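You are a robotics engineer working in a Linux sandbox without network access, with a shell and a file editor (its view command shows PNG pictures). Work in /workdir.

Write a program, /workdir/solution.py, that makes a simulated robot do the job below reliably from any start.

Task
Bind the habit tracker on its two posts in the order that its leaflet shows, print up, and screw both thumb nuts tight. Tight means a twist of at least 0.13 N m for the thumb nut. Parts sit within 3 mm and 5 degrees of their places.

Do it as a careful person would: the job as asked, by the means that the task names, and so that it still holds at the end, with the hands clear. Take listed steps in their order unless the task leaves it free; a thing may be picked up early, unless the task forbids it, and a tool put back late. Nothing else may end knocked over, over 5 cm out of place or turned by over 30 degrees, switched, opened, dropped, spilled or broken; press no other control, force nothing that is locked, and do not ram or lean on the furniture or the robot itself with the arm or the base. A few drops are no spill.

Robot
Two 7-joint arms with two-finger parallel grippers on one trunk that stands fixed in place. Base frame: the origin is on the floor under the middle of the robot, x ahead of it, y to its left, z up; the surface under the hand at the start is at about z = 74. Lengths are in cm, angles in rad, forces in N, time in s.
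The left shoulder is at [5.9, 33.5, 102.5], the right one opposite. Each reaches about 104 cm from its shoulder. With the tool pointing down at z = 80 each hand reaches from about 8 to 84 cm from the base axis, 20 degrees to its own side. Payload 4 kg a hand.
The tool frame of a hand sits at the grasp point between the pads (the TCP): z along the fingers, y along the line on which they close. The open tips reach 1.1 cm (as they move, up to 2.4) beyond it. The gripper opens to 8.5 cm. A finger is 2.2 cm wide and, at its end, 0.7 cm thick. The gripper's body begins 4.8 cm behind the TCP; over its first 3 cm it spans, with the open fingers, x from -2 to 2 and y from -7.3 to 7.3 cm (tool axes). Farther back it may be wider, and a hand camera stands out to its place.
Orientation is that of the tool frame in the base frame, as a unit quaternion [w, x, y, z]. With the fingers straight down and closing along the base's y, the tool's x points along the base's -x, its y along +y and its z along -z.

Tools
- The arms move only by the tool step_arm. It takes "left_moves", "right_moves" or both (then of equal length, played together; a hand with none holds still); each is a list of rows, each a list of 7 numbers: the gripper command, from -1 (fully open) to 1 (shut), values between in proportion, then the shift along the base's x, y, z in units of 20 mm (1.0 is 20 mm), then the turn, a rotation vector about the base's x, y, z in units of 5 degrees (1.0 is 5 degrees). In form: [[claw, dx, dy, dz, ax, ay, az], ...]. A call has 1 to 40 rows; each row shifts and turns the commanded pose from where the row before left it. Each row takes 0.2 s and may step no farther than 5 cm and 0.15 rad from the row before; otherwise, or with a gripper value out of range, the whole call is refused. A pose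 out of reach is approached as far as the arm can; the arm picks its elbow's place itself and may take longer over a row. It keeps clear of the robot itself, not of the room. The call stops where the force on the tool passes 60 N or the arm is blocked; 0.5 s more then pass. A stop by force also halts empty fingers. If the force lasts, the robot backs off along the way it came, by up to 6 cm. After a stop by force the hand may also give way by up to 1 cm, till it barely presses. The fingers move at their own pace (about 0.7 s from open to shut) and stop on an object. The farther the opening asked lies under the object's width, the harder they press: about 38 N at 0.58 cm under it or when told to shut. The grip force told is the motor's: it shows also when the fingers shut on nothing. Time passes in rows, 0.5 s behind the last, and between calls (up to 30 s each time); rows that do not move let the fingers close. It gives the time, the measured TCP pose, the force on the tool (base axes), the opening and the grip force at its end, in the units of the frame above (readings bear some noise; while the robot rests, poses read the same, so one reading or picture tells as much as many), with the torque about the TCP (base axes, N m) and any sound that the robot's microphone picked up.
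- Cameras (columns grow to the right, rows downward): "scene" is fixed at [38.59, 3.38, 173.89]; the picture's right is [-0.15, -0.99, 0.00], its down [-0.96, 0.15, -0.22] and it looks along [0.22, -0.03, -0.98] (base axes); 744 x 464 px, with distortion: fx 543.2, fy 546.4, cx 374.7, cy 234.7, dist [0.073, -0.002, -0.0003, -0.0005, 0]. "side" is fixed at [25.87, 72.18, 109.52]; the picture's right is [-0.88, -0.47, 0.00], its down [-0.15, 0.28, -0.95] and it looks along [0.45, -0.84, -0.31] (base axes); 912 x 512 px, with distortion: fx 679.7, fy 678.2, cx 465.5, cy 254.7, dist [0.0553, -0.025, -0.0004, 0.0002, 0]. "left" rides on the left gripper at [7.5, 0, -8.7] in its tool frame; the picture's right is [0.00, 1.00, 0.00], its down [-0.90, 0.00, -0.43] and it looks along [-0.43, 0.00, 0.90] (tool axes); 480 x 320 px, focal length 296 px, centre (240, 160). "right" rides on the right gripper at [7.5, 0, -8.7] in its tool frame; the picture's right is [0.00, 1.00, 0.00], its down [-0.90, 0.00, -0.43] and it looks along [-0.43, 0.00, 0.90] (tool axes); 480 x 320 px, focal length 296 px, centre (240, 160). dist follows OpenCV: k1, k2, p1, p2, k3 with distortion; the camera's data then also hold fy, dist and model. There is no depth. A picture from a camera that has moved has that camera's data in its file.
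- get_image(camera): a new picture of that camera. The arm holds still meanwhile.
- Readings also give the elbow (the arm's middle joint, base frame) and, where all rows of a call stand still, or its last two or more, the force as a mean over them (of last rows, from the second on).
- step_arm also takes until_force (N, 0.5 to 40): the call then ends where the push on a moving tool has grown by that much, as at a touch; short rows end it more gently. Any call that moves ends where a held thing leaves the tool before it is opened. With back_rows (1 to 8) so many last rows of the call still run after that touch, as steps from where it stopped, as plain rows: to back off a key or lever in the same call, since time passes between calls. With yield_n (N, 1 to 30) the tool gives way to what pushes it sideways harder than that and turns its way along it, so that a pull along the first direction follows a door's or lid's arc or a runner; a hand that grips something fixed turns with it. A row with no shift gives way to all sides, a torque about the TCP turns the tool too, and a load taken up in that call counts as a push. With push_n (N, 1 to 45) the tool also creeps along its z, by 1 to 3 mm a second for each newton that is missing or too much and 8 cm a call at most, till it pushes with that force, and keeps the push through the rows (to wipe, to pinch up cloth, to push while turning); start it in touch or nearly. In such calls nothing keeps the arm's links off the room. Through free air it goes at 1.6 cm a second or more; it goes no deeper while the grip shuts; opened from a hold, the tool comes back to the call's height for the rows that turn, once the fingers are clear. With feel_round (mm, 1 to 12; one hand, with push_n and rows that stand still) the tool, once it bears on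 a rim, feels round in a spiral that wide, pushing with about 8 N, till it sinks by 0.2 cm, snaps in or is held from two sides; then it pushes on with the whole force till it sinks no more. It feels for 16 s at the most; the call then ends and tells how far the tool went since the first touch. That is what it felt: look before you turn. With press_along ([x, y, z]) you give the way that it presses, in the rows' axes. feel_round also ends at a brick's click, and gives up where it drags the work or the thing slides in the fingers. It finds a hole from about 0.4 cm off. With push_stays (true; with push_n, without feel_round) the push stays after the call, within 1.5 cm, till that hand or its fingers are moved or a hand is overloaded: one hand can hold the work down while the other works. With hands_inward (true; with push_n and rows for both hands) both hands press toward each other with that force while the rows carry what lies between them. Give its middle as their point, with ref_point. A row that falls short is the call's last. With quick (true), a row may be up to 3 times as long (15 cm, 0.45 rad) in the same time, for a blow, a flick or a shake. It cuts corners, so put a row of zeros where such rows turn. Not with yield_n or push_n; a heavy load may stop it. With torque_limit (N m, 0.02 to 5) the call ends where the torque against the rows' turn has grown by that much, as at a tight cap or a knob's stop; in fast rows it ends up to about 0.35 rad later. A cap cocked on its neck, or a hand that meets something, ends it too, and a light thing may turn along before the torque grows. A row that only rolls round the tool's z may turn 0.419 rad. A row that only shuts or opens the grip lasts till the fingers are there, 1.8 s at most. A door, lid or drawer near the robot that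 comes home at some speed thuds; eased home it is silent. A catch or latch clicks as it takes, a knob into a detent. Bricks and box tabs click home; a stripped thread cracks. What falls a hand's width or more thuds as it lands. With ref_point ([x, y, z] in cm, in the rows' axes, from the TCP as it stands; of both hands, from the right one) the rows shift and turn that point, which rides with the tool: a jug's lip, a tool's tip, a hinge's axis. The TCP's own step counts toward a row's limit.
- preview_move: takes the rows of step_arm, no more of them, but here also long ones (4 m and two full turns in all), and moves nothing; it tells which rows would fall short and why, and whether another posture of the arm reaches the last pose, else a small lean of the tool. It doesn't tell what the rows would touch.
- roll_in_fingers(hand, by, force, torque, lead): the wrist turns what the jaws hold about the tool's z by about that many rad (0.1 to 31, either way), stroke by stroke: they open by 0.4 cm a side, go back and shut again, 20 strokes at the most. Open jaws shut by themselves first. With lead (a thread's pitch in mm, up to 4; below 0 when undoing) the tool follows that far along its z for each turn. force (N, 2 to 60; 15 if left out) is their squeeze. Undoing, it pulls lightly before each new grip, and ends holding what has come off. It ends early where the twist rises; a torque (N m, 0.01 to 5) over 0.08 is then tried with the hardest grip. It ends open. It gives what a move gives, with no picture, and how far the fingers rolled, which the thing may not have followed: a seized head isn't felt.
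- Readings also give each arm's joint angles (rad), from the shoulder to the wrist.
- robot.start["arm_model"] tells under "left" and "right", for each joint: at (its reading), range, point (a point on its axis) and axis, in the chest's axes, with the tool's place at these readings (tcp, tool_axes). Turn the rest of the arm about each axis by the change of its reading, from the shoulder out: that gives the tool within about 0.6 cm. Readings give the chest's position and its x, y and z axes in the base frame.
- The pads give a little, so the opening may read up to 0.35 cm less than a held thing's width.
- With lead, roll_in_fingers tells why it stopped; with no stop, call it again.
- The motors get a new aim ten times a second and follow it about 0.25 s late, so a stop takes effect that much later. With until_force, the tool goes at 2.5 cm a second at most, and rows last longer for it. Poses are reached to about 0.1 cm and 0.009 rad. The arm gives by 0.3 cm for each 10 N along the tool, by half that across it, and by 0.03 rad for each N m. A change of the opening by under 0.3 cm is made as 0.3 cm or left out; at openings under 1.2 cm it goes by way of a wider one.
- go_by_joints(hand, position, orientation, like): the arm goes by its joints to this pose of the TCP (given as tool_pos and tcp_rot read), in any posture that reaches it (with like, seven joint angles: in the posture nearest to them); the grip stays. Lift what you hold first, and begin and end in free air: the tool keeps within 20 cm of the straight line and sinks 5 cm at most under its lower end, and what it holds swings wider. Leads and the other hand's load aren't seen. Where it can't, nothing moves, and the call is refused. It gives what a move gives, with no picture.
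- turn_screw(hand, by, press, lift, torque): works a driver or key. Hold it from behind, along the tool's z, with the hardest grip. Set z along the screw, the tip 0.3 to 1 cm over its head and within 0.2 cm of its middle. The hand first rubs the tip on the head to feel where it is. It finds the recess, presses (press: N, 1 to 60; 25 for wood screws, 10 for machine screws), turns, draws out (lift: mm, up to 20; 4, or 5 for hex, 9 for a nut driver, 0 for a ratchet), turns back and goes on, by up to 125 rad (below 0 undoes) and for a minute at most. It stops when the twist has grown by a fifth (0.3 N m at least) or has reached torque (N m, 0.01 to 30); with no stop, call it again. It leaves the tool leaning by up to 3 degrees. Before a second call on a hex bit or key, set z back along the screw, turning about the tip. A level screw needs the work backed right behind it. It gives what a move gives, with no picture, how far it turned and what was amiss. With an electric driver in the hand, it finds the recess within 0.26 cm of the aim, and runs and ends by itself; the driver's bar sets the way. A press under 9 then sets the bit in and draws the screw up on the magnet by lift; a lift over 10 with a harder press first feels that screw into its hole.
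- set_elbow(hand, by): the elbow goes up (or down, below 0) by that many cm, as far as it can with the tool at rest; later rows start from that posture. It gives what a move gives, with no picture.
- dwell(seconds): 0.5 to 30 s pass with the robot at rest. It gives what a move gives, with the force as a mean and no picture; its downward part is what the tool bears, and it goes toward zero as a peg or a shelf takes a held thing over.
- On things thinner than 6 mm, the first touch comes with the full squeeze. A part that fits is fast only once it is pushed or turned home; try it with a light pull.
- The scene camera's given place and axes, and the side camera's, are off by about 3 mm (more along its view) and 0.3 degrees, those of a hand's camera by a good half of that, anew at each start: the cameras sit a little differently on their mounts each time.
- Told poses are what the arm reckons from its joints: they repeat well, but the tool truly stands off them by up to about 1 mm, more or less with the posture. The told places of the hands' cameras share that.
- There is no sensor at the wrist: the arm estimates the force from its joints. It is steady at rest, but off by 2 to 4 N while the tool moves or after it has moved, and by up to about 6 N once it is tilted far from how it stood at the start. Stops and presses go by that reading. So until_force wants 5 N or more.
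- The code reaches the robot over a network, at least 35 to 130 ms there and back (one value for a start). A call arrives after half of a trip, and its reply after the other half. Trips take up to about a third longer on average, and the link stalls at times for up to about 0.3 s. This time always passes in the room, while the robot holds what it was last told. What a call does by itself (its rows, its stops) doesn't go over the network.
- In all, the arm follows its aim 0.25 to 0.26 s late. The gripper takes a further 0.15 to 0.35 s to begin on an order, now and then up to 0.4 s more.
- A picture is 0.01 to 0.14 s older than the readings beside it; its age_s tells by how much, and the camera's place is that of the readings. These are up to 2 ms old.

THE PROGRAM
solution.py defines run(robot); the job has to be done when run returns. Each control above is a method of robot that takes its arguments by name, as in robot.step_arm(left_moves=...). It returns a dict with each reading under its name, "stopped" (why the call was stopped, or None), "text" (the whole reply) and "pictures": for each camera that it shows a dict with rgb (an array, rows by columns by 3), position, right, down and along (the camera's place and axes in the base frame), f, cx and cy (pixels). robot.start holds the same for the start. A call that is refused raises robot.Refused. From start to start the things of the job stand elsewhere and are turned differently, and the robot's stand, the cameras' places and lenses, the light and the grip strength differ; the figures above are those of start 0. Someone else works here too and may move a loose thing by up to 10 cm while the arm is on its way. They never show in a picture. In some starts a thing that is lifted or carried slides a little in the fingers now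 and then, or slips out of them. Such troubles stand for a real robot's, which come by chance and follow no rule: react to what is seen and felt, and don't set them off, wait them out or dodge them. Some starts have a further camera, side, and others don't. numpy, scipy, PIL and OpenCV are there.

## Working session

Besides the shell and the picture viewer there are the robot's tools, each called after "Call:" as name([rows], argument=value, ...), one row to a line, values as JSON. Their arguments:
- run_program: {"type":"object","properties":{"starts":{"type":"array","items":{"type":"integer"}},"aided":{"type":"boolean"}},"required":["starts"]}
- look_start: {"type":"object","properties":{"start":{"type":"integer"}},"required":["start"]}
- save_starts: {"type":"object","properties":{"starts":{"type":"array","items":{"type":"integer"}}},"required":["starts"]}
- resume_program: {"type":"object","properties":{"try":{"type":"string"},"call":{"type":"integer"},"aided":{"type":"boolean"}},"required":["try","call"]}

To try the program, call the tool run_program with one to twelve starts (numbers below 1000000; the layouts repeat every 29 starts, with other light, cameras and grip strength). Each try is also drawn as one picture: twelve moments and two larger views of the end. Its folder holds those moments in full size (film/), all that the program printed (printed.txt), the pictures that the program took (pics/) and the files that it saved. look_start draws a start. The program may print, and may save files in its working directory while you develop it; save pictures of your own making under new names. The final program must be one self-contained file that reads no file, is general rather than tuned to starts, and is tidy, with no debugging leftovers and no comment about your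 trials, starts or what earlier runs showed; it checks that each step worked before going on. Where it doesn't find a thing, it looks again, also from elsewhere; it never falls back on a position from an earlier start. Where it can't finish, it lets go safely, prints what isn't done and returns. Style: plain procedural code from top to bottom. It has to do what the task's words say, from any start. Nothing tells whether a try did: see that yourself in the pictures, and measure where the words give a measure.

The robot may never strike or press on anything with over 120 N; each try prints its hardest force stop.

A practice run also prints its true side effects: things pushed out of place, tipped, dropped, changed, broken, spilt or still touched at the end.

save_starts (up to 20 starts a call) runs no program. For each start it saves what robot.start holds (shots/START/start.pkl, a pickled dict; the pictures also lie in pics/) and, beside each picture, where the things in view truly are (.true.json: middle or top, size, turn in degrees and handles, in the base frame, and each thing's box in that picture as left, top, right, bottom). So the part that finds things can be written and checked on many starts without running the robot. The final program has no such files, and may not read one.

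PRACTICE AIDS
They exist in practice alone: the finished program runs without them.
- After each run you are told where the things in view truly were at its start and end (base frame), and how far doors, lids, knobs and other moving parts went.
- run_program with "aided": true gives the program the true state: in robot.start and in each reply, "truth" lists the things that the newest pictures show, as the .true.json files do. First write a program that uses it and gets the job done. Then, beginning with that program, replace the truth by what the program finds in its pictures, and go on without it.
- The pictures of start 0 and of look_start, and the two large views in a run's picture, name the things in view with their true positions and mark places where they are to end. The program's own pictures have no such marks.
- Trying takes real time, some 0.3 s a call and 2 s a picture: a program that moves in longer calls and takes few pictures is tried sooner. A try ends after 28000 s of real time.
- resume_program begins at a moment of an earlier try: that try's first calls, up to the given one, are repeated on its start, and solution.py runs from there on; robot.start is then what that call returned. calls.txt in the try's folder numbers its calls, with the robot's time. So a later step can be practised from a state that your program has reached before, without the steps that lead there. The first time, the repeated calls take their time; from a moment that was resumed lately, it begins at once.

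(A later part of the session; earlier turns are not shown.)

```bash
cd /workdir; mkdir -p dev; cat > dev/ov.py <<'E'
import pickle, json, numpy as np, cv2
ims=[]
for s in range(29):
    d=pickle.load(open(f'shots/{s}/start.pkl','rb'))
    t=json.load(open(f'shots/{s}/pics/000_scene.true.json'))['things']
    print(s, list(d['pictures']), {c:d['pictures'][c]['rgb'].shape[:2] for c in d['pictures']}, d['pictures']['scene']['position'], round(d['pictures']['scene']['f']), d['pictures']['left']['f'], d['left_tool_pos'], d['right_tool_pos'], d['chest position'])
    for x in t:
        if x['name'] in('binding project board','tracker back cover','thumb nut','spine bar','starry front cover','blue page block','blue tab card'): print('    ',x['name'],x['centre'],x['size'],x['yaw'])
    print('    ', len(t), [x['name'] for x in t if 'page' not in x['name'] and 'tab' not in x['name']])
    im=d['pictures']['scene']['rgb']
    im=cv2.resize(im,(744,464)); cv2.putText(im,str(s),(5,25),0,1,(255,0,0),2)
    ims.append(im)
ims.append(ims[0]*0)
for k in range(5):
    g=np.vstack([np.hstack(ims[k*6+i*2:k*6+i*2+2]) for i in range(3)])
    cv2.imwrite(f'dev/ov{k}.png',g[...,::-1])
E
python3 dev/ov.py
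```

```text
0 ['scene', 'right', 'left', 'side'] {'scene': (464, 744), 'right': (320, 480), 'left': (320, 480), 'side': (512, 912)} [ 38.59   3.38 173.89] 543 295.9 [48.86, 23.75, 98.49] [50.38, -20.33, 103.83] [0.0, -0.01, 102.48]
     blue page block [67.8, 18.6, 75.9] [14.8, 5.8, 0.6] -90.0
     blue tab card [59.0, -23.8, 75.7] [15.7, 5.8, 0.2] -90.0
     starry front cover [50.9, -2.4, 75.7] [14.8, 5.8, 0.3] -90.0
     spine bar [58.4, -2.4, 75.7] [14.8, 1.6, 0.3] -90.0
     thumb nut [74.9, -1.2, 75.4] [1.8, 1.8, 1.2] 89.0
     thumb nut [73.7, -5.9, 75.4] [1.8, 1.8, 1.2] -80.0
     binding project board [63.4, -2.4, 74.8] [62.0, 34.0, 1.6] -90.0
     tracker back cover [67.9, -2.4, 77.3] [14.8, 5.8, 5.1] -90.0
     14 ['starry front cover', 'spine bar', 'thumb nut', 'thumb nut', 'binding project board', 'tracker back cover']
1 ['scene', 'right', 'left', 'side'] {'scene': (464, 744), 'right': (320, 480), 'left': (320, 480), 'side': (512, 912)} [ 31.13  -7.56 171.15] 584 295.9 [41.44, 19.82, 108.31] [41.16, -20.42, 108.23] [0.01, 0.02, 102.49]
     blue page block [67.8, 18.6, 75.9] [14.8, 5.8, 0.6] -90.0
     blue tab card [59.0, -23.8, 75.7] [15.7, 5.8, 0.2] -90.0
     starry front cover [50.9, -2.4, 75.7] [14.8, 5.8, 0.3] -90.0
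     spine bar [58.4, -2.4, 75.7] [14.8, 1.6, 0.3] -90.0
     thumb nut [62.2, 0.0, 75.4] [1.8, 1.8, 1.2] 72.0
     thumb nut [73.0, -12.3, 75.4] [1.8, 1.8, 1.2] 23.0
     binding project board [63.4, -2.4, 74.8] [62.0, 34.0, 1.6] -90.0
     13 ['starry front cover', 'spine bar', 'thumb nut', 'thumb nut', 'binding project board']
2 ['scene', 'right', 'left', 'side'] {'scene': (464, 744), 'right': (320, 480), 'left': (320, 480), 'side': (512, 912)} [ 59.78   7.61 176.22] 521 295.9 [47.48, 26.33, 104.62] [49.19, -23.1, 106.29] [0.01, -0.02, 102.47]
     blue page block [67.8, 18.6, 75.9] [14.8, 5.8, 0.6] -90.0
     blue tab card [59.0, -23.8, 75.7] [15.7, 5.8, 0.2] -90.0
     starry front cover [50.9, -2.4, 75.7] [14.8, 5.8, 0.3] -90.0
     spine bar [58.4, -2.4, 75.7] [14.8, 1.6, 0.3] -90.0
     thumb nut [77.1, -3.6, 75.4] [1.8, 1.8, 1.2] -54.0
     thumb nut [75.4, -11.5, 75.4] [1.8, 1.8, 1.2] 150.0
     binding project board [63.4, -2.4, 74.8] [62.0, 34.0, 1.6] -90.0
     tracker back cover [67.9, -2.4, 77.3] [14.8, 5.8, 5.1] -90.0
     14 ['starry front cover', 'spine bar', 'thumb nut', 'thumb nut', 'binding project board', 'tracker back cover']
3 ['scene', 'right', 'left', 'side'] {'scene': (464, 744), 'right': (320, 480), 'left': (320, 480), 'side': (512, 912)} [ 34.08  -6.5  174.01] 573 295.9 [49.07, 23.29, 100.12] [48.49, -24.46, 104.56] [-0.01, -0.0, 102.48]
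     blue page block [67.8, 18.6, 75.9] [14.8, 5.8, 0.6] -90.0
     blue tab card [59.0, -23.8, 75.7] [15.7, 5.8, 0.2] -90.0
     starry front cover [50.9, -2.4, 75.7] [14.8, 5.8, 0.3] -90.0
     spine bar [58.4, -2.4, 75.7] [14.8, 1.6, 0.3] -90.0
     thumb nut [73.8, 6.5, 75.4] [1.8, 1.8, 1.2] 122.0
     thumb nut [77.2, -11.6, 75.4] [1.8, 1.8, 1.2] -146.0
     binding project board [63.4, -2.4, 74.8] [62.0, 34.0, 1.6] -90.0
     tracker back cover [67.9, -2.4, 77.3] [14.8, 5.8, 5.1] -90.0
     14 ['starry front cover', 'spine bar', 'thumb nut', 'thumb nut', 'binding project board', 'tracker back cover']
4 ['scene', 'right', 'left', 'side'] {'scene': (464, 744), 'right': (320, 480), 'left': (320, 480), 'side': (512, 912)} [ 39.73  -3.85 176.55] 550 295.9 [51.08, 18.38, 99.99] [50.26, -20.72, 105.65] [0.02, -0.01, 102.48]
     blue page block [62.8, 18.6, 75.9] [14.8, 5.8, 0.6] -90.0
     blue tab card [54.0, -23.8, 75.7] [15.7, 5.8, 0.2] -90.0
     starry front cover [45.9, -2.4, 75.7] [14.8, 5.8, 0.3] -90.0
     spine bar [53.4, -2.4, 75.7] [14.8, 1.6, 0.3] -90.0
     thumb nut [68.3, 4.1, 75.4] [1.8, 1.8, 1.2] 121.0
     thumb nut [81.0, -26.8, 74.6] [1.8, 1.8, 1.2] -104.0
     binding project board [58.4, -2.4, 74.8] [62.0, 34.0, 1.6] -90.0
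     tracker back cover [62.9, -2.4, 77.3] [14.8, 5.8, 5.1] -90.0
     14 ['starry front cover', 'spine bar', 'thumb nut', 'thumb nut', 'binding project board', 'tracker back cover']
5 ['scene', 'right', 'left', 'side'] {'scene': (464, 744), 'right': (320, 480), 'left': (320, 480), 'side': (512, 912)} [ 38.93  -0.   174.58] 507 295.9 [51.26, 18.0, 98.99] [43.95, -13.54, 108.73] [-0.0, -0.0, 102.49]
     blue page block [62.8, 18.6, 75.9] [14.8, 5.8, 0.6] -90.0
     blue tab card [54.0, -23.8, 75.7] [15.7, 5.8, 0.2] -90.0
     starry front cover [45.9, -2.4, 75.7] [14.8, 5.8, 0.3] -90.0
     spine bar [53.4, -2.4, 75.7] [14.8, 1.6, 0.3] -90.0
     thumb nut [66.7, 8.5, 75.4] [1.8, 1.8, 1.2] 138.0
     thumb nut [74.7, -2.5, 75.4] [1.8, 1.8, 1.2] 151.0
     binding project board [58.4, -2.4, 74.8] [62.0, 34.0, 1.6] -90.0
     tracker back cover [62.9, -2.4, 77.3] [14.8, 5.8, 5.1] -90.0
     14 ['starry front cover', 'spine bar', 'thumb nut', 'thumb nut', 'binding project board', 'tracker back cover']
6 ['scene', 'right', 'left', 'side'] {'scene': (464, 744), 'right': (320, 480), 'left': (320, 480), 'side': (512, 912)} [ 41.53   5.21 174.03] 474 295.9 [50.85, 19.28, 99.71] [51.08, -18.63, 102.42] [0.0, -0.02, 102.48]
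     blue page block [67.8, 18.6, 75.9] [14.8, 5.8, 0.6] -90.0
     blue tab card [59.0, -23.8, 75.7] [15.7, 5.8, 0.2] -90.0
     starry front cover [50.9, -2.4, 75.7] [14.8, 5.8, 0.3] -90.0
     spine bar [58.4, -2.4, 75.7] [14.8, 1.6, 0.3] -90.0
     thumb nut [73.6, 3.2, 75.4] [1.8, 1.8, 1.2] -80.0
     thumb nut [79.4, 2.9, 75.4] [1.8, 1.8, 1.2] -52.0
     binding project board [63.4, -2.4, 74.8] [62.0, 34.0, 1.6] -90.0
     tracker back cover [67.9, -2.4, 77.3] [14.8, 5.8, 5.1] -90.0
     14 ['starry front cover', 'spine bar', 'thumb nut', 'thumb nut', 'binding project board', 'tracker back cover']
7 ['scene', 'right', 'left', 'side'] {'scene': (464, 744), 'right': (320, 480), 'left': (320, 480), 'side': (512, 912)} [ 24.74  10.76 171.11] 507 295.9 [47.9, 25.73, 106.75] [43.63, -14.52, 106.91] [-0.01, 0.01, 102.48]
     blue page block [62.8, 18.6, 75.9] [14.8, 5.8, 0.6] -90.0
     blue tab card [54.0, -23.8, 75.7] [15.7, 5.8, 0.2] -90.0
     starry front cover [45.9, -2.4, 75.7] [14.8, 5.8, 0.3] -90.0
     spine bar [53.4, -2.4, 75.7] [14.8, 1.6, 0.3] -90.0
     thumb nut [57.0, 4.1, 75.4] [1.8, 1.8, 1.2] -95.0
     thumb nut [73.5, 3.1, 75.4] [1.8, 1.8, 1.2] 73.0
     binding project board [58.4, -2.4, 74.8] [62.0, 34.0, 1.6] -90.0
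     tracker back cover [62.9, -2.4, 77.3] [14.8, 5.8, 5.1] -90.0
     14 ['starry front cover', 'spine bar', 'thumb nut', 'thumb nut', 'binding project board', 'tracker back cover']
8 ['scene', 'right', 'left', 'side'] {'scene': (464, 744), 'right': (320, 480), 'left': (320, 480), 'side': (512, 912)} [ 36.13  -1.87 174.69] 518 295.9 [49.85, 21.64, 104.49] [48.79, -24.0, 104.18] [0.01, -0.01, 102.47]
     blue page block [62.8, 13.6, 75.9] [14.8, 5.8, 0.6] -90.0
     blue tab card [54.0, -28.8, 75.7] [15.7, 5.8, 0.2] -90.0
     starry front cover [45.9, -7.4, 75.7] [14.8, 5.8, 0.3] -90.0
     spine bar [53.4, -7.4, 75.7] [14.8, 1.6, 0.3] -90.0
     thumb nut [73.4, 3.2, 75.4] [1.8, 1.8, 1.2] 161.0
     thumb nut [75.1, -5.7, 75.4] [1.8, 1.8, 1.2] -77.0
     binding project board [58.4, -7.4, 74.8] [62.0, 34.0, 1.6] -90.0
     tracker back cover [62.9, -7.4, 77.3] [14.8, 5.8, 5.1] -90.0
     14 ['starry front cover', 'spine bar', 'thumb nut', 'thumb nut', 'binding project board', 'tracker back cover']
9 ['scene', 'right', 'left', 'side'] {'scene': (464, 744), 'right': (320, 480), 'left': (320, 480), 'side': (512, 912)} [ 20.54  23.38 203.05] 611 295.9 [48.22, 25.04, 101.48] [43.84, -14.17, 105.35] [0.01, -0.02, 102.47]
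     blue page block [62.8, 18.6, 75.9] [14.8, 5.8, 0.6] -90.0
     blue tab card [54.0, -23.8, 75.7] [15.7, 5.8, 0.2] -90.0
     starry front cover [45.9, -2.4, 75.7] [14.8, 5.8, 0.3] -90.0
     spine bar [53.4, -2.4, 75.7] [14.8, 1.6, 0.3] -90.0
     thumb nut [72.4, 5.3, 75.4] [1.8, 1.8, 1.2] 22.0
     thumb nut [74.5, -12.0, 75.4] [1.8, 1.8, 1.2] -43.0
     binding project board [58.4, -2.4, 74.8] [62.0, 34.0, 1.6] -90.0
     tracker back cover [62.9, -2.4, 77.3] [14.8, 5.8, 5.1] -90.0
     14 ['starry front cover', 'spine bar', 'thumb nut', 'thumb nut', 'binding project board', 'tracker back cover']
10 ['scene', 'right', 'left', 'side'] {'scene': (464, 744), 'right': (320, 480), 'left': (320, 480), 'side': (512, 912)} [ 39.61   4.43 175.24] 499 295.9 [50.99, 18.77, 103.57] [42.01, -18.73, 106.86] [0.0, -0.0, 102.48]
     blue page block [67.8, 18.6, 75.9] [14.8, 5.8, 0.6] -90.0
     blue tab card [59.0, -23.8, 75.7] [15.7, 5.8, 0.2] -90.0
     starry front cover [50.9, -2.4, 75.7] [14.8, 5.8, 0.3] -90.0
     spine bar [58.4, -2.4, 75.7] [14.8, 1.6, 0.3] -90.0
     thumb nut [67.5, 8.4, 75.4] [1.8, 1.8, 1.2] 119.0
     thumb nut [75.7, -10.3, 75.4] [1.8, 1.8, 1.2] 40.0
     binding project board [63.4, -2.4, 74.8] [62.0, 34.0, 1.6] -90.0
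     tracker back cover [67.9, -2.4, 77.3] [14.8, 5.8, 5.1] -90.0
     14 ['starry front cover', 'spine bar', 'thumb nut', 'thumb nut', 'binding project board', 'tracker back cover']
11 ['scene', 'right', 'left', 'side'] {'scene': (464, 744), 'right': (320, 480), 'left': (320, 480), 'side': (512, 912)} [ 39.67 -11.64 173.03] 539 295.9 [49.2, 23.09, 100.07] [48.75, -23.93, 105.65] [0.0, -0.01, 102.5]
     blue page block [67.8, 18.6, 75.9] [14.8, 5.8, 0.6] -90.0
     blue tab card [59.0, -23.8, 75.7] [15.7, 5.8, 0.2] -90.0
     starry front cover [50.9, -2.4, 75.7] [14.8, 5.8, 0.3] -90.0
     spine bar [58.4, -2.4, 75.7] [14.8, 1.6, 0.3] -90.0
     thumb nut [77.6, 6.0, 75.4] [1.8, 1.8, 1.2] 100.0
     thumb nut [75.0, -6.6, 75.4] [1.8, 1.8, 1.2] -64.0
     binding project board [63.4, -2.4, 74.8] [62.0, 34.0, 1.6] -90.0
     tracker back cover [67.9, -2.4, 77.3] [14.8, 5.8, 5.1] -90.0
     14 ['starry front cover', 'spine bar', 'thumb nut', 'thumb nut', 'binding project board', 'tracker back cover']
12 ['scene', 'right', 'left', 'side'] {'scene': (464, 744), 'right': (320, 480), 'left': (320, 480), 'side': (512, 912)} [ 40.57   4.89 173.58] 458 295.9 [49.56, 22.34, 99.99] [48.56, -24.47, 106.1] [0.0, 0.01, 102.47]
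     blue page block [67.8, 13.6, 75.9] [14.8, 5.8, 0.6] -90.0
     blue tab card [59.0, -28.8, 75.7] [15.7, 5.8, 0.2] -90.0
     starry front cover [50.9, -7.4, 75.7] [14.8, 5.8, 0.3] -90.0
     spine bar [58.4, -7.4, 75.7] [14.8, 1.6, 0.3] -90.0
     thumb nut [75.2, 3.2, 75.4] [1.8, 1.8, 1.2] -95.0
     thumb nut [74.6, -16.2, 75.4] [1.8, 1.8, 1.2] -17.0
     binding project board [63.4, -7.4, 74.8] [62.0, 34.0, 1.6] -90.0
     tracker back cover [67.9, -7.4, 77.3] [14.8, 5.8, 5.1] -90.0
     14 ['starry front cover', 'spine bar', 'thumb nut', 'thumb nut', 'binding project board', 'tracker back cover']
13 ['scene', 'right', 'left', 'side'] {'scene': (464, 744), 'right': (320, 480), 'left': (320, 480), 'side': (512, 912)} [ 35.82   8.77 175.2 ] 502 295.9 [49.14, 23.15, 99.88] [49.73, -21.94, 103.39] [-0.01, -0.01, 102.48]
     blue page block [67.8, 18.6, 75.9] [14.8, 5.8, 0.6] -90.0
     blue tab card [59.0, -23.8, 75.7] [15.7, 5.8, 0.2] -90.0
     starry front cover [50.9, -2.4, 75.7] [14.8, 5.8, 0.3] -90.0
     spine bar [58.4, -2.4, 75.7] [14.8, 1.6, 0.3] -90.0
     thumb nut [75.1, -4.6, 75.4] [1.8, 1.8, 1.2] -40.0
     thumb nut [92.3, -27.9, 74.6] [1.8, 1.8, 1.2] 177.0
     binding project board [63.4, -2.4, 74.8] [62.0, 34.0, 1.6] -90.0
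     tracker back cover [67.9, -2.4, 77.3] [14.8, 5.8, 5.1] -90.0
     14 ['starry front cover', 'spine bar', 'thumb nut', 'thumb nut', 'binding project board', 'tracker back cover']
14 ['scene', 'right', 'left', 'side'] {'scene': (464, 744), 'right': (320, 480), 'left': (320, 480), 'side': (512, 912)} [ 14.89  -3.26 203.46] 611 295.9 [49.45, 22.54, 104.62] [49.71, -21.96, 99.54] [0.02, 0.01, 102.46]
     blue page block [67.8, 18.6, 75.9] [14.8, 5.8, 0.6] -90.0
     blue tab card [59.0, -23.8, 75.7] [15.7, 5.8, 0.2] -90.0
     starry front cover [50.9, -2.4, 75.7] [14.8, 5.8, 0.3] -90.0
     spine bar [58.4, -2.4, 75.7] [14.8, 1.6, 0.3] -90.0
     thumb nut [62.5, -1.9, 75.4] [1.8, 1.8, 1.2] 108.0
     thumb nut [74.8, -5.4, 75.4] [1.8, 1.8, 1.2] -117.0
     binding project board [63.4, -2.4, 74.8] [62.0, 34.0, 1.6] -90.0
     tracker back cover [67.9, -2.4, 77.3] [14.8, 5.8, 5.1] -90.0
     14 ['starry front cover', 'spine bar', 'thumb nut', 'thumb nut', 'binding project board', 'tracker back cover']
15 ['scene', 'right', 'left', 'side'] {'scene': (464, 744), 'right': (320, 480), 'left': (320, 480), 'side': (512, 912)} [ 49.47  28.85 168.8 ] 430 295.9 [43.41, 15.13, 106.45] [50.87, -19.08, 102.43] [0.0, -0.0, 102.48]
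     blue page block [67.8, 18.6, 75.9] [14.8, 5.8, 0.6] -90.0
     blue tab card [59.0, -23.8, 75.7] [15.7, 5.8, 0.2] -90.0
     starry front cover [50.9, -2.4, 75.7] [14.8, 5.8, 0.3] -90.0
     spine bar [58.4, -2.4, 75.7] [14.8, 1.6, 0.3] -90.0
     thumb nut [74.2, 0.5, 75.4] [1.8, 1.8, 1.2] -39.0
     thumb nut [76.9, -6.4, 75.4] [1.8, 1.8, 1.2] -90.0
     binding project board [63.4, -2.4, 74.8] [62.0, 34.0, 1.6] -90.0
     tracker back cover [67.9, -2.4, 77.3] [14.8, 5.8, 5.1] -90.0
     14 ['starry front cover', 'spine bar', 'thumb nut', 'thumb nut', 'binding project board', 'tracker back cover']
16 ['scene', 'right', 'left', 'side'] {'scene': (464, 744), 'right': (320, 480), 'left': (320, 480), 'side': (512, 912)} [ 34.74 -10.25 176.93] 611 295.9 [43.28, 15.64, 109.0] [48.0, -25.45, 103.73] [-0.02, 0.0, 102.47]
     blue page block [67.8, 13.6, 75.9] [14.8, 5.8, 0.6] -90.0
     blue tab card [59.0, -28.8, 75.7] [15.7, 5.8, 0.2] -90.0
     starry front cover [50.9, -7.4, 75.7] [14.8, 5.8, 0.3] -90.0
     spine bar [58.4, -7.4, 75.7] [14.8, 1.6, 0.3] -90.0
     thumb nut [62.5, -4.0, 75.4] [1.8, 1.8, 1.2] -68.0
     thumb nut [85.7, -36.6, 74.6] [1.8, 1.8, 1.2] -105.0
     binding project board [63.4, -7.4, 74.8] [62.0, 34.0, 1.6] -90.0
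     tracker back cover [67.9, -7.4, 77.3] [14.8, 5.8, 5.1] -90.0
     14 ['starry front cover', 'spine bar', 'thumb nut', 'thumb nut', 'binding project board', 'tracker back cover']
17 ['scene', 'right', 'left', 'side'] {'scene': (464, 744), 'right': (320, 480), 'left': (320, 480), 'side': (512, 912)} [ 67.96  -4.41 175.93] 484 295.9 [50.86, 19.12, 102.08] [43.88, -13.7, 104.43] [0.01, -0.0, 102.48]
     blue page block [67.8, 18.6, 75.9] [14.8, 5.8, 0.6] -90.0
     blue tab card [59.0, -23.8, 75.7] [15.7, 5.8, 0.2] -90.0
     starry front cover [50.9, -2.4, 75.7] [14.8, 5.8, 0.3] -90.0
     spine bar [58.4, -2.4, 75.7] [14.8, 1.6, 0.3] -90.0
     thumb nut [60.2, 8.2, 75.4] [1.8, 1.8, 1.2] 131.0
     thumb nut [79.9, 2.5, 75.4] [1.8, 1.8, 1.2] -3.0
     binding project board [63.4, -2.4, 74.8] [62.0, 34.0, 1.6] -90.0
     tracker back cover [67.9, -2.4, 77.3] [14.8, 5.8, 5.1] -90.0
     14 ['starry front cover', 'spine bar', 'thumb nut', 'thumb nut', 'binding project board', 'tracker back cover']
18 ['scene', 'right', 'left', 'side'] {'scene': (464, 744), 'right': (320, 480), 'left': (320, 480), 'side': (512, 912)} [ 31.85  -4.63 171.67] 532 295.9 [48.76, 24.05, 104.05] [48.66, -24.25, 102.04] [0.01, -0.02, 102.48]
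     blue page block [62.8, 18.6, 75.9] [14.8, 5.8, 0.6] -90.0
     blue tab card [54.0, -23.8, 75.7] [15.7, 5.8, 0.2] -90.0
     starry front cover [45.9, -2.4, 75.7] [14.8, 5.8, 0.3] -90.0
     spine bar [53.4, -2.4, 75.7] [14.8, 1.6, 0.3] -90.0
     thumb nut [59.6, 8.8, 75.4] [1.8, 1.8, 1.2] -152.0
     thumb nut [74.7, -10.1, 75.4] [1.8, 1.8, 1.2] -47.0
     binding project board [58.4, -2.4, 74.8] [62.0, 34.0, 1.6] -90.0
     tracker back cover [62.9, -2.4, 77.3] [14.8, 5.8, 5.1] -90.0
     14 ['starry front cover', 'spine bar', 'thumb nut', 'thumb nut', 'binding project board', 'tracker back cover']
19 ['scene', 'right', 'left', 'side'] {'scene': (464, 744), 'right': (320, 480), 'left': (320, 480), 'side': (512, 912)} [ 46.75  20.65 171.34] 482 295.9 [43.06, 16.15, 108.73] [43.1, -16.0, 108.72] [-0.0, 0.01, 102.48]
     blue page block [67.8, 13.6, 75.9] [14.8, 5.8, 0.6] -90.0
     blue tab card [59.0, -28.8, 75.7] [15.7, 5.8, 0.2] -90.0
     starry front cover [50.9, -7.4, 75.7] [14.8, 5.8, 0.3] -90.0
     spine bar [58.4, -7.4, 75.7] [14.8, 1.6, 0.3] -90.0
     thumb nut [71.2, 3.7, 75.4] [1.8, 1.8, 1.2] -161.0
     thumb nut [78.9, 3.6, 75.4] [1.8, 1.8, 1.2] 50.0
     binding project board [63.4, -7.4, 74.8] [62.0, 34.0, 1.6] -90.0
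     tracker back cover [67.9, -7.4, 77.3] [14.8, 5.8, 5.1] -90.0
     14 ['starry front cover', 'spine bar', 'thumb nut', 'thumb nut', 'binding project board', 'tracker back cover']
20 ['scene', 'right', 'left', 'side'] {'scene': (464, 744), 'right': (320, 480), 'left': (320, 480), 'side': (512, 912)} [ 34.86  12.38 170.57] 421 295.9 [50.67, 19.52, 99.55] [48.85, -23.83, 103.68] [0.0, 0.01, 102.47]
     blue page block [62.8, 13.6, 75.9] [14.8, 5.8, 0.6] -90.0
     blue tab card [54.0, -28.8, 75.7] [15.7, 5.8, 0.2] -90.0
     starry front cover [45.9, -7.4, 75.7] [14.8, 5.8, 0.3] -90.0
     spine bar [53.4, -7.4, 75.7] [14.8, 1.6, 0.3] -90.0
     thumb nut [58.9, 3.7, 75.4] [1.8, 1.8, 1.2] 58.0
     thumb nut [70.4, -17.2, 75.4] [1.8, 1.8, 1.2] -42.0
     binding project board [58.4, -7.4, 74.8] [62.0, 34.0, 1.6] -90.0
     tracker back cover [62.9, -7.4, 77.3] [14.8, 5.8, 5.1] -90.0
     15 ['starry front cover', 'spine bar', 'thumb nut', 'thumb nut', 'binding project board', 'tracker back cover', 'painting cloth']
21 ['scene', 'right', 'left', 'side'] {'scene': (464, 744), 'right': (320, 480), 'left': (320, 480), 'side': (512, 912)} [ 35.12   0.56 171.74] 502 295.9 [51.39, 17.71, 99.76] [49.55, -22.17, 105.61] [0.01, -0.01, 102.47]
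     blue page block [67.8, 13.6, 75.9] [14.8, 5.8, 0.6] -90.0
     blue tab card [59.0, -28.8, 75.7] [15.7, 5.8, 0.2] -90.0
     starry front cover [50.9, -7.4, 75.7] [14.8, 5.8, 0.3] -90.0
     spine bar [58.4, -7.4, 75.7] [14.8, 1.6, 0.3] -90.0
     thumb nut [61.9, 0.9, 75.4] [1.8, 1.8, 1.2] -71.0
     thumb nut [73.0, -18.4, 75.4] [1.8, 1.8, 1.2] -16.0
     binding project board [63.4, -7.4, 74.8] [62.0, 34.0, 1.6] -90.0
     tracker back cover [67.9, -7.4, 77.3] [14.8, 5.8, 5.1] -90.0
     14 ['starry front cover', 'spine bar', 'thumb nut', 'thumb nut', 'binding project board', 'tracker back cover']
22 ['scene', 'right', 'left', 'side'] {'scene': (464, 744), 'right': (320, 480), 'left': (320, 480), 'side': (512, 912)} [ 39.96  -7.18 175.2 ] 538 295.9 [50.79, 19.26, 98.3] [42.52, -17.59, 107.12] [-0.0, 0.0, 102.46]
     blue page block [67.8, 18.6, 75.9] [14.8, 5.8, 0.6] -90.0
     blue tab card [59.0, -23.8, 75.7] [15.7, 5.8, 0.2] -90.0
     starry front cover [50.9, -2.4, 75.7] [14.8, 5.8, 0.3] -90.0
     spine bar [58.4, -2.4, 75.7] [14.8, 1.6, 0.3] -90.0
     thumb nut [76.3, 6.0, 75.4] [1.8, 1.8, 1.2] -170.0
     thumb nut [85.9, -28.1, 74.6] [1.8, 1.8, 1.2] 101.0
     binding project board [63.4, -2.4, 74.8] [62.0, 34.0, 1.6] -90.0
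     tracker back cover [67.9, -2.4, 77.3] [14.8, 5.8, 5.1] -90.0
     14 ['starry front cover', 'spine bar', 'thumb nut', 'thumb nut', 'binding project board', 'tracker back cover']
23 ['scene', 'right', 'left', 'side'] {'scene': (464, 744), 'right': (320, 480), 'left': (320, 480), 'side': (512, 912)} [ 52.36  -1.93 176.46] 537 295.9 [50.11, 21.13, 105.59] [42.99, -16.38, 106.79] [-0.0, -0.0, 102.5]
     blue page block [67.8, 18.6, 75.9] [14.8, 5.8, 0.6] -90.0
     blue tab card [59.0, -23.8, 75.7] [15.7, 5.8, 0.2] -90.0
     starry front cover [50.9, -2.4, 75.7] [14.8, 5.8, 0.3] -90.0
     spine bar [58.4, -2.4, 75.7] [14.8, 1.6, 0.3] -90.0
     thumb nut [73.9, -0.9, 75.4] [1.8, 1.8, 1.2] -177.0
     thumb nut [78.5, 6.6, 75.4] [1.8, 1.8, 1.2] 39.0
     binding project board [63.4, -2.4, 74.8] [62.0, 34.0, 1.6] -90.0
     tracker back cover [67.9, -2.4, 77.3] [14.8, 5.8, 5.1] -90.0
     14 ['starry front cover', 'spine bar', 'thumb nut', 'thumb nut', 'binding project board', 'tracker back cover']
24 ['scene', 'right', 'left', 'side'] {'scene': (464, 744), 'right': (320, 480), 'left': (320, 480), 'side': (512, 912)} [ 34.94  -4.54 172.87] 547 295.9 [50.73, 19.4, 103.23] [51.11, -18.47, 100.37] [0.01, 0.0, 102.5]
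     blue page block [67.8, 18.6, 75.9] [14.8, 5.8, 0.6] -90.0
     blue tab card [59.0, -23.8, 75.7] [15.7, 5.8, 0.2] -90.0
     starry front cover [50.9, -2.4, 75.7] [14.8, 5.8, 0.3] -90.0
     spine bar [58.4, -2.4, 75.7] [14.8, 1.6, 0.3] -90.0
     thumb nut [74.0, 0.4, 75.4] [1.8, 1.8, 1.2] 178.0
     thumb nut [80.1, -13.2, 75.4] [1.8, 1.8, 1.2] 84.0
     binding project board [63.4, -2.4, 74.8] [62.0, 34.0, 1.6] -90.0
     tracker back cover [67.9, -2.4, 77.3] [14.8, 5.8, 5.1] -90.0
     14 ['starry front cover', 'spine bar', 'thumb nut', 'thumb nut', 'binding project board', 'tracker back cover']
25 ['scene', 'right', 'left', 'side'] {'scene': (464, 744), 'right': (320, 480), 'left': (320, 480), 'side': (512, 912)} [ 40.92   9.06 172.86] 462 295.9 [51.11, 18.41, 100.52] [52.03, -15.65, 101.49] [0.0, 0.0, 102.48]
     blue page block [67.8, 18.6, 75.9] [14.8, 5.8, 0.6] -90.0
     blue tab card [59.0, -23.8, 75.7] [15.7, 5.8, 0.2] -90.0
     starry front cover [50.9, -2.4, 75.7] [14.8, 5.8, 0.3] -90.0
     spine bar [58.4, -2.4, 75.7] [14.8, 1.6, 0.3] -90.0
     thumb nut [61.9, 8.5, 75.4] [1.8, 1.8, 1.2] 175.0
     thumb nut [81.6, 6.7, 74.9] [1.8, 1.8, 1.2] -92.0
     binding project board [63.4, -2.4, 74.8] [62.0, 34.0, 1.6] -90.0
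     tracker back cover [67.9, -2.4, 77.3] [14.8, 5.8, 5.1] -90.0
     14 ['starry front cover', 'spine bar', 'thumb nut', 'thumb nut', 'binding project board', 'tracker back cover']
26 ['scene', 'right', 'left', 'side'] {'scene': (464, 744), 'right': (320, 480), 'left': (320, 480), 'side': (512, 912)} [ 69.95 -32.02 172.34] 453 295.9 [51.99, 15.86, 100.84] [42.82, -16.87, 105.83] [0.01, -0.01, 102.49]
     blue page block [57.8, 13.6, 75.9] [14.8, 5.8, 0.6] -90.0
     blue tab card [49.0, -28.8, 75.7] [15.7, 5.8, 0.2] -90.0
     starry front cover [40.9, -7.4, 75.7] [14.8, 5.8, 0.3] -90.0
     spine bar [48.4, -7.4, 75.7] [14.8, 1.6, 0.3] -90.0
     thumb nut [63.7, 1.3, 75.4] [1.8, 1.8, 1.2] 38.0
     thumb nut [73.9, 21.0, 74.6] [1.8, 1.8, 1.2] -31.0
     binding project board [53.4, -7.4, 74.8] [62.0, 34.0, 1.6] -90.0
     tracker back cover [57.9, -7.4, 77.3] [14.8, 5.8, 5.1] -90.0
     16 ['starry front cover', 'spine bar', 'thumb nut', 'thumb nut', 'binding project board', 'tracker back cover', 'painting cloth', 'binding leaflet']
27 ['scene', 'right', 'left', 'side'] {'scene': (464, 744), 'right': (320, 480), 'left': (320, 480), 'side': (512, 912)} [ 45.71  -0.85 174.88] 479 295.9 [49.27, 22.93, 102.59] [44.1, -13.0, 108.7] [-0.01, 0.01, 102.48]
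     blue page block [67.8, 18.6, 75.9] [14.8, 5.8, 0.6] -90.0
     blue tab card [59.0, -23.8, 75.7] [15.7, 5.8, 0.2] -90.0
     starry front cover [50.9, -2.4, 75.7] [14.8, 5.8, 0.3] -90.0
     spine bar [58.4, -2.4, 75.7] [14.8, 1.6, 0.3] -90.0
     thumb nut [61.2, 7.7, 75.4] [1.8, 1.8, 1.2] 152.0
     thumb nut [78.8, -9.5, 75.4] [1.8, 1.8, 1.2] -55.0
     binding project board [63.4, -2.4, 74.8] [62.0, 34.0, 1.6] -90.0
     tracker back cover [67.9, -2.4, 77.3] [14.8, 5.8, 5.1] -90.0
     14 ['starry front cover', 'spine bar', 'thumb nut', 'thumb nut', 'binding project board', 'tracker back cover']
28 ['scene', 'right', 'left', 'side'] {'scene': (464, 744), 'right': (320, 480), 'left': (320, 480), 'side': (512, 912)} [ 47.95  -6.77 174.91] 541 295.9 [50.97, 18.94, 100.76] [44.27, -12.46, 108.9] [0.01, -0.01, 102.48]
     blue page block [67.8, 18.6, 75.9] [14.8, 5.8, 0.6] -90.0
     blue tab card [59.0, -23.8, 75.7] [15.7, 5.8, 0.2] -90.0
     starry front cover [50.9, -2.4, 75.7] [14.8, 5.8, 0.3] -90.0
     spine bar [58.4, -2.4, 75.7] [14.8, 1.6, 0.3] -90.0
     thumb nut [75.8, -3.6, 75.4] [1.8, 1.8, 1.2] 143.0
     thumb nut [78.9, 5.7, 75.4] [1.8, 1.8, 1.2] -126.0
     binding project board [63.4, -2.4, 74.8] [62.0, 34.0, 1.6] -90.0
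     tracker back cover [67.9, -2.4, 77.3] [14.8, 5.8, 5.1] -90.0
     14 ['starry front cover', 'spine bar', 'thumb nut', 'thumb nut', 'binding project board', 'tracker back cover']
```

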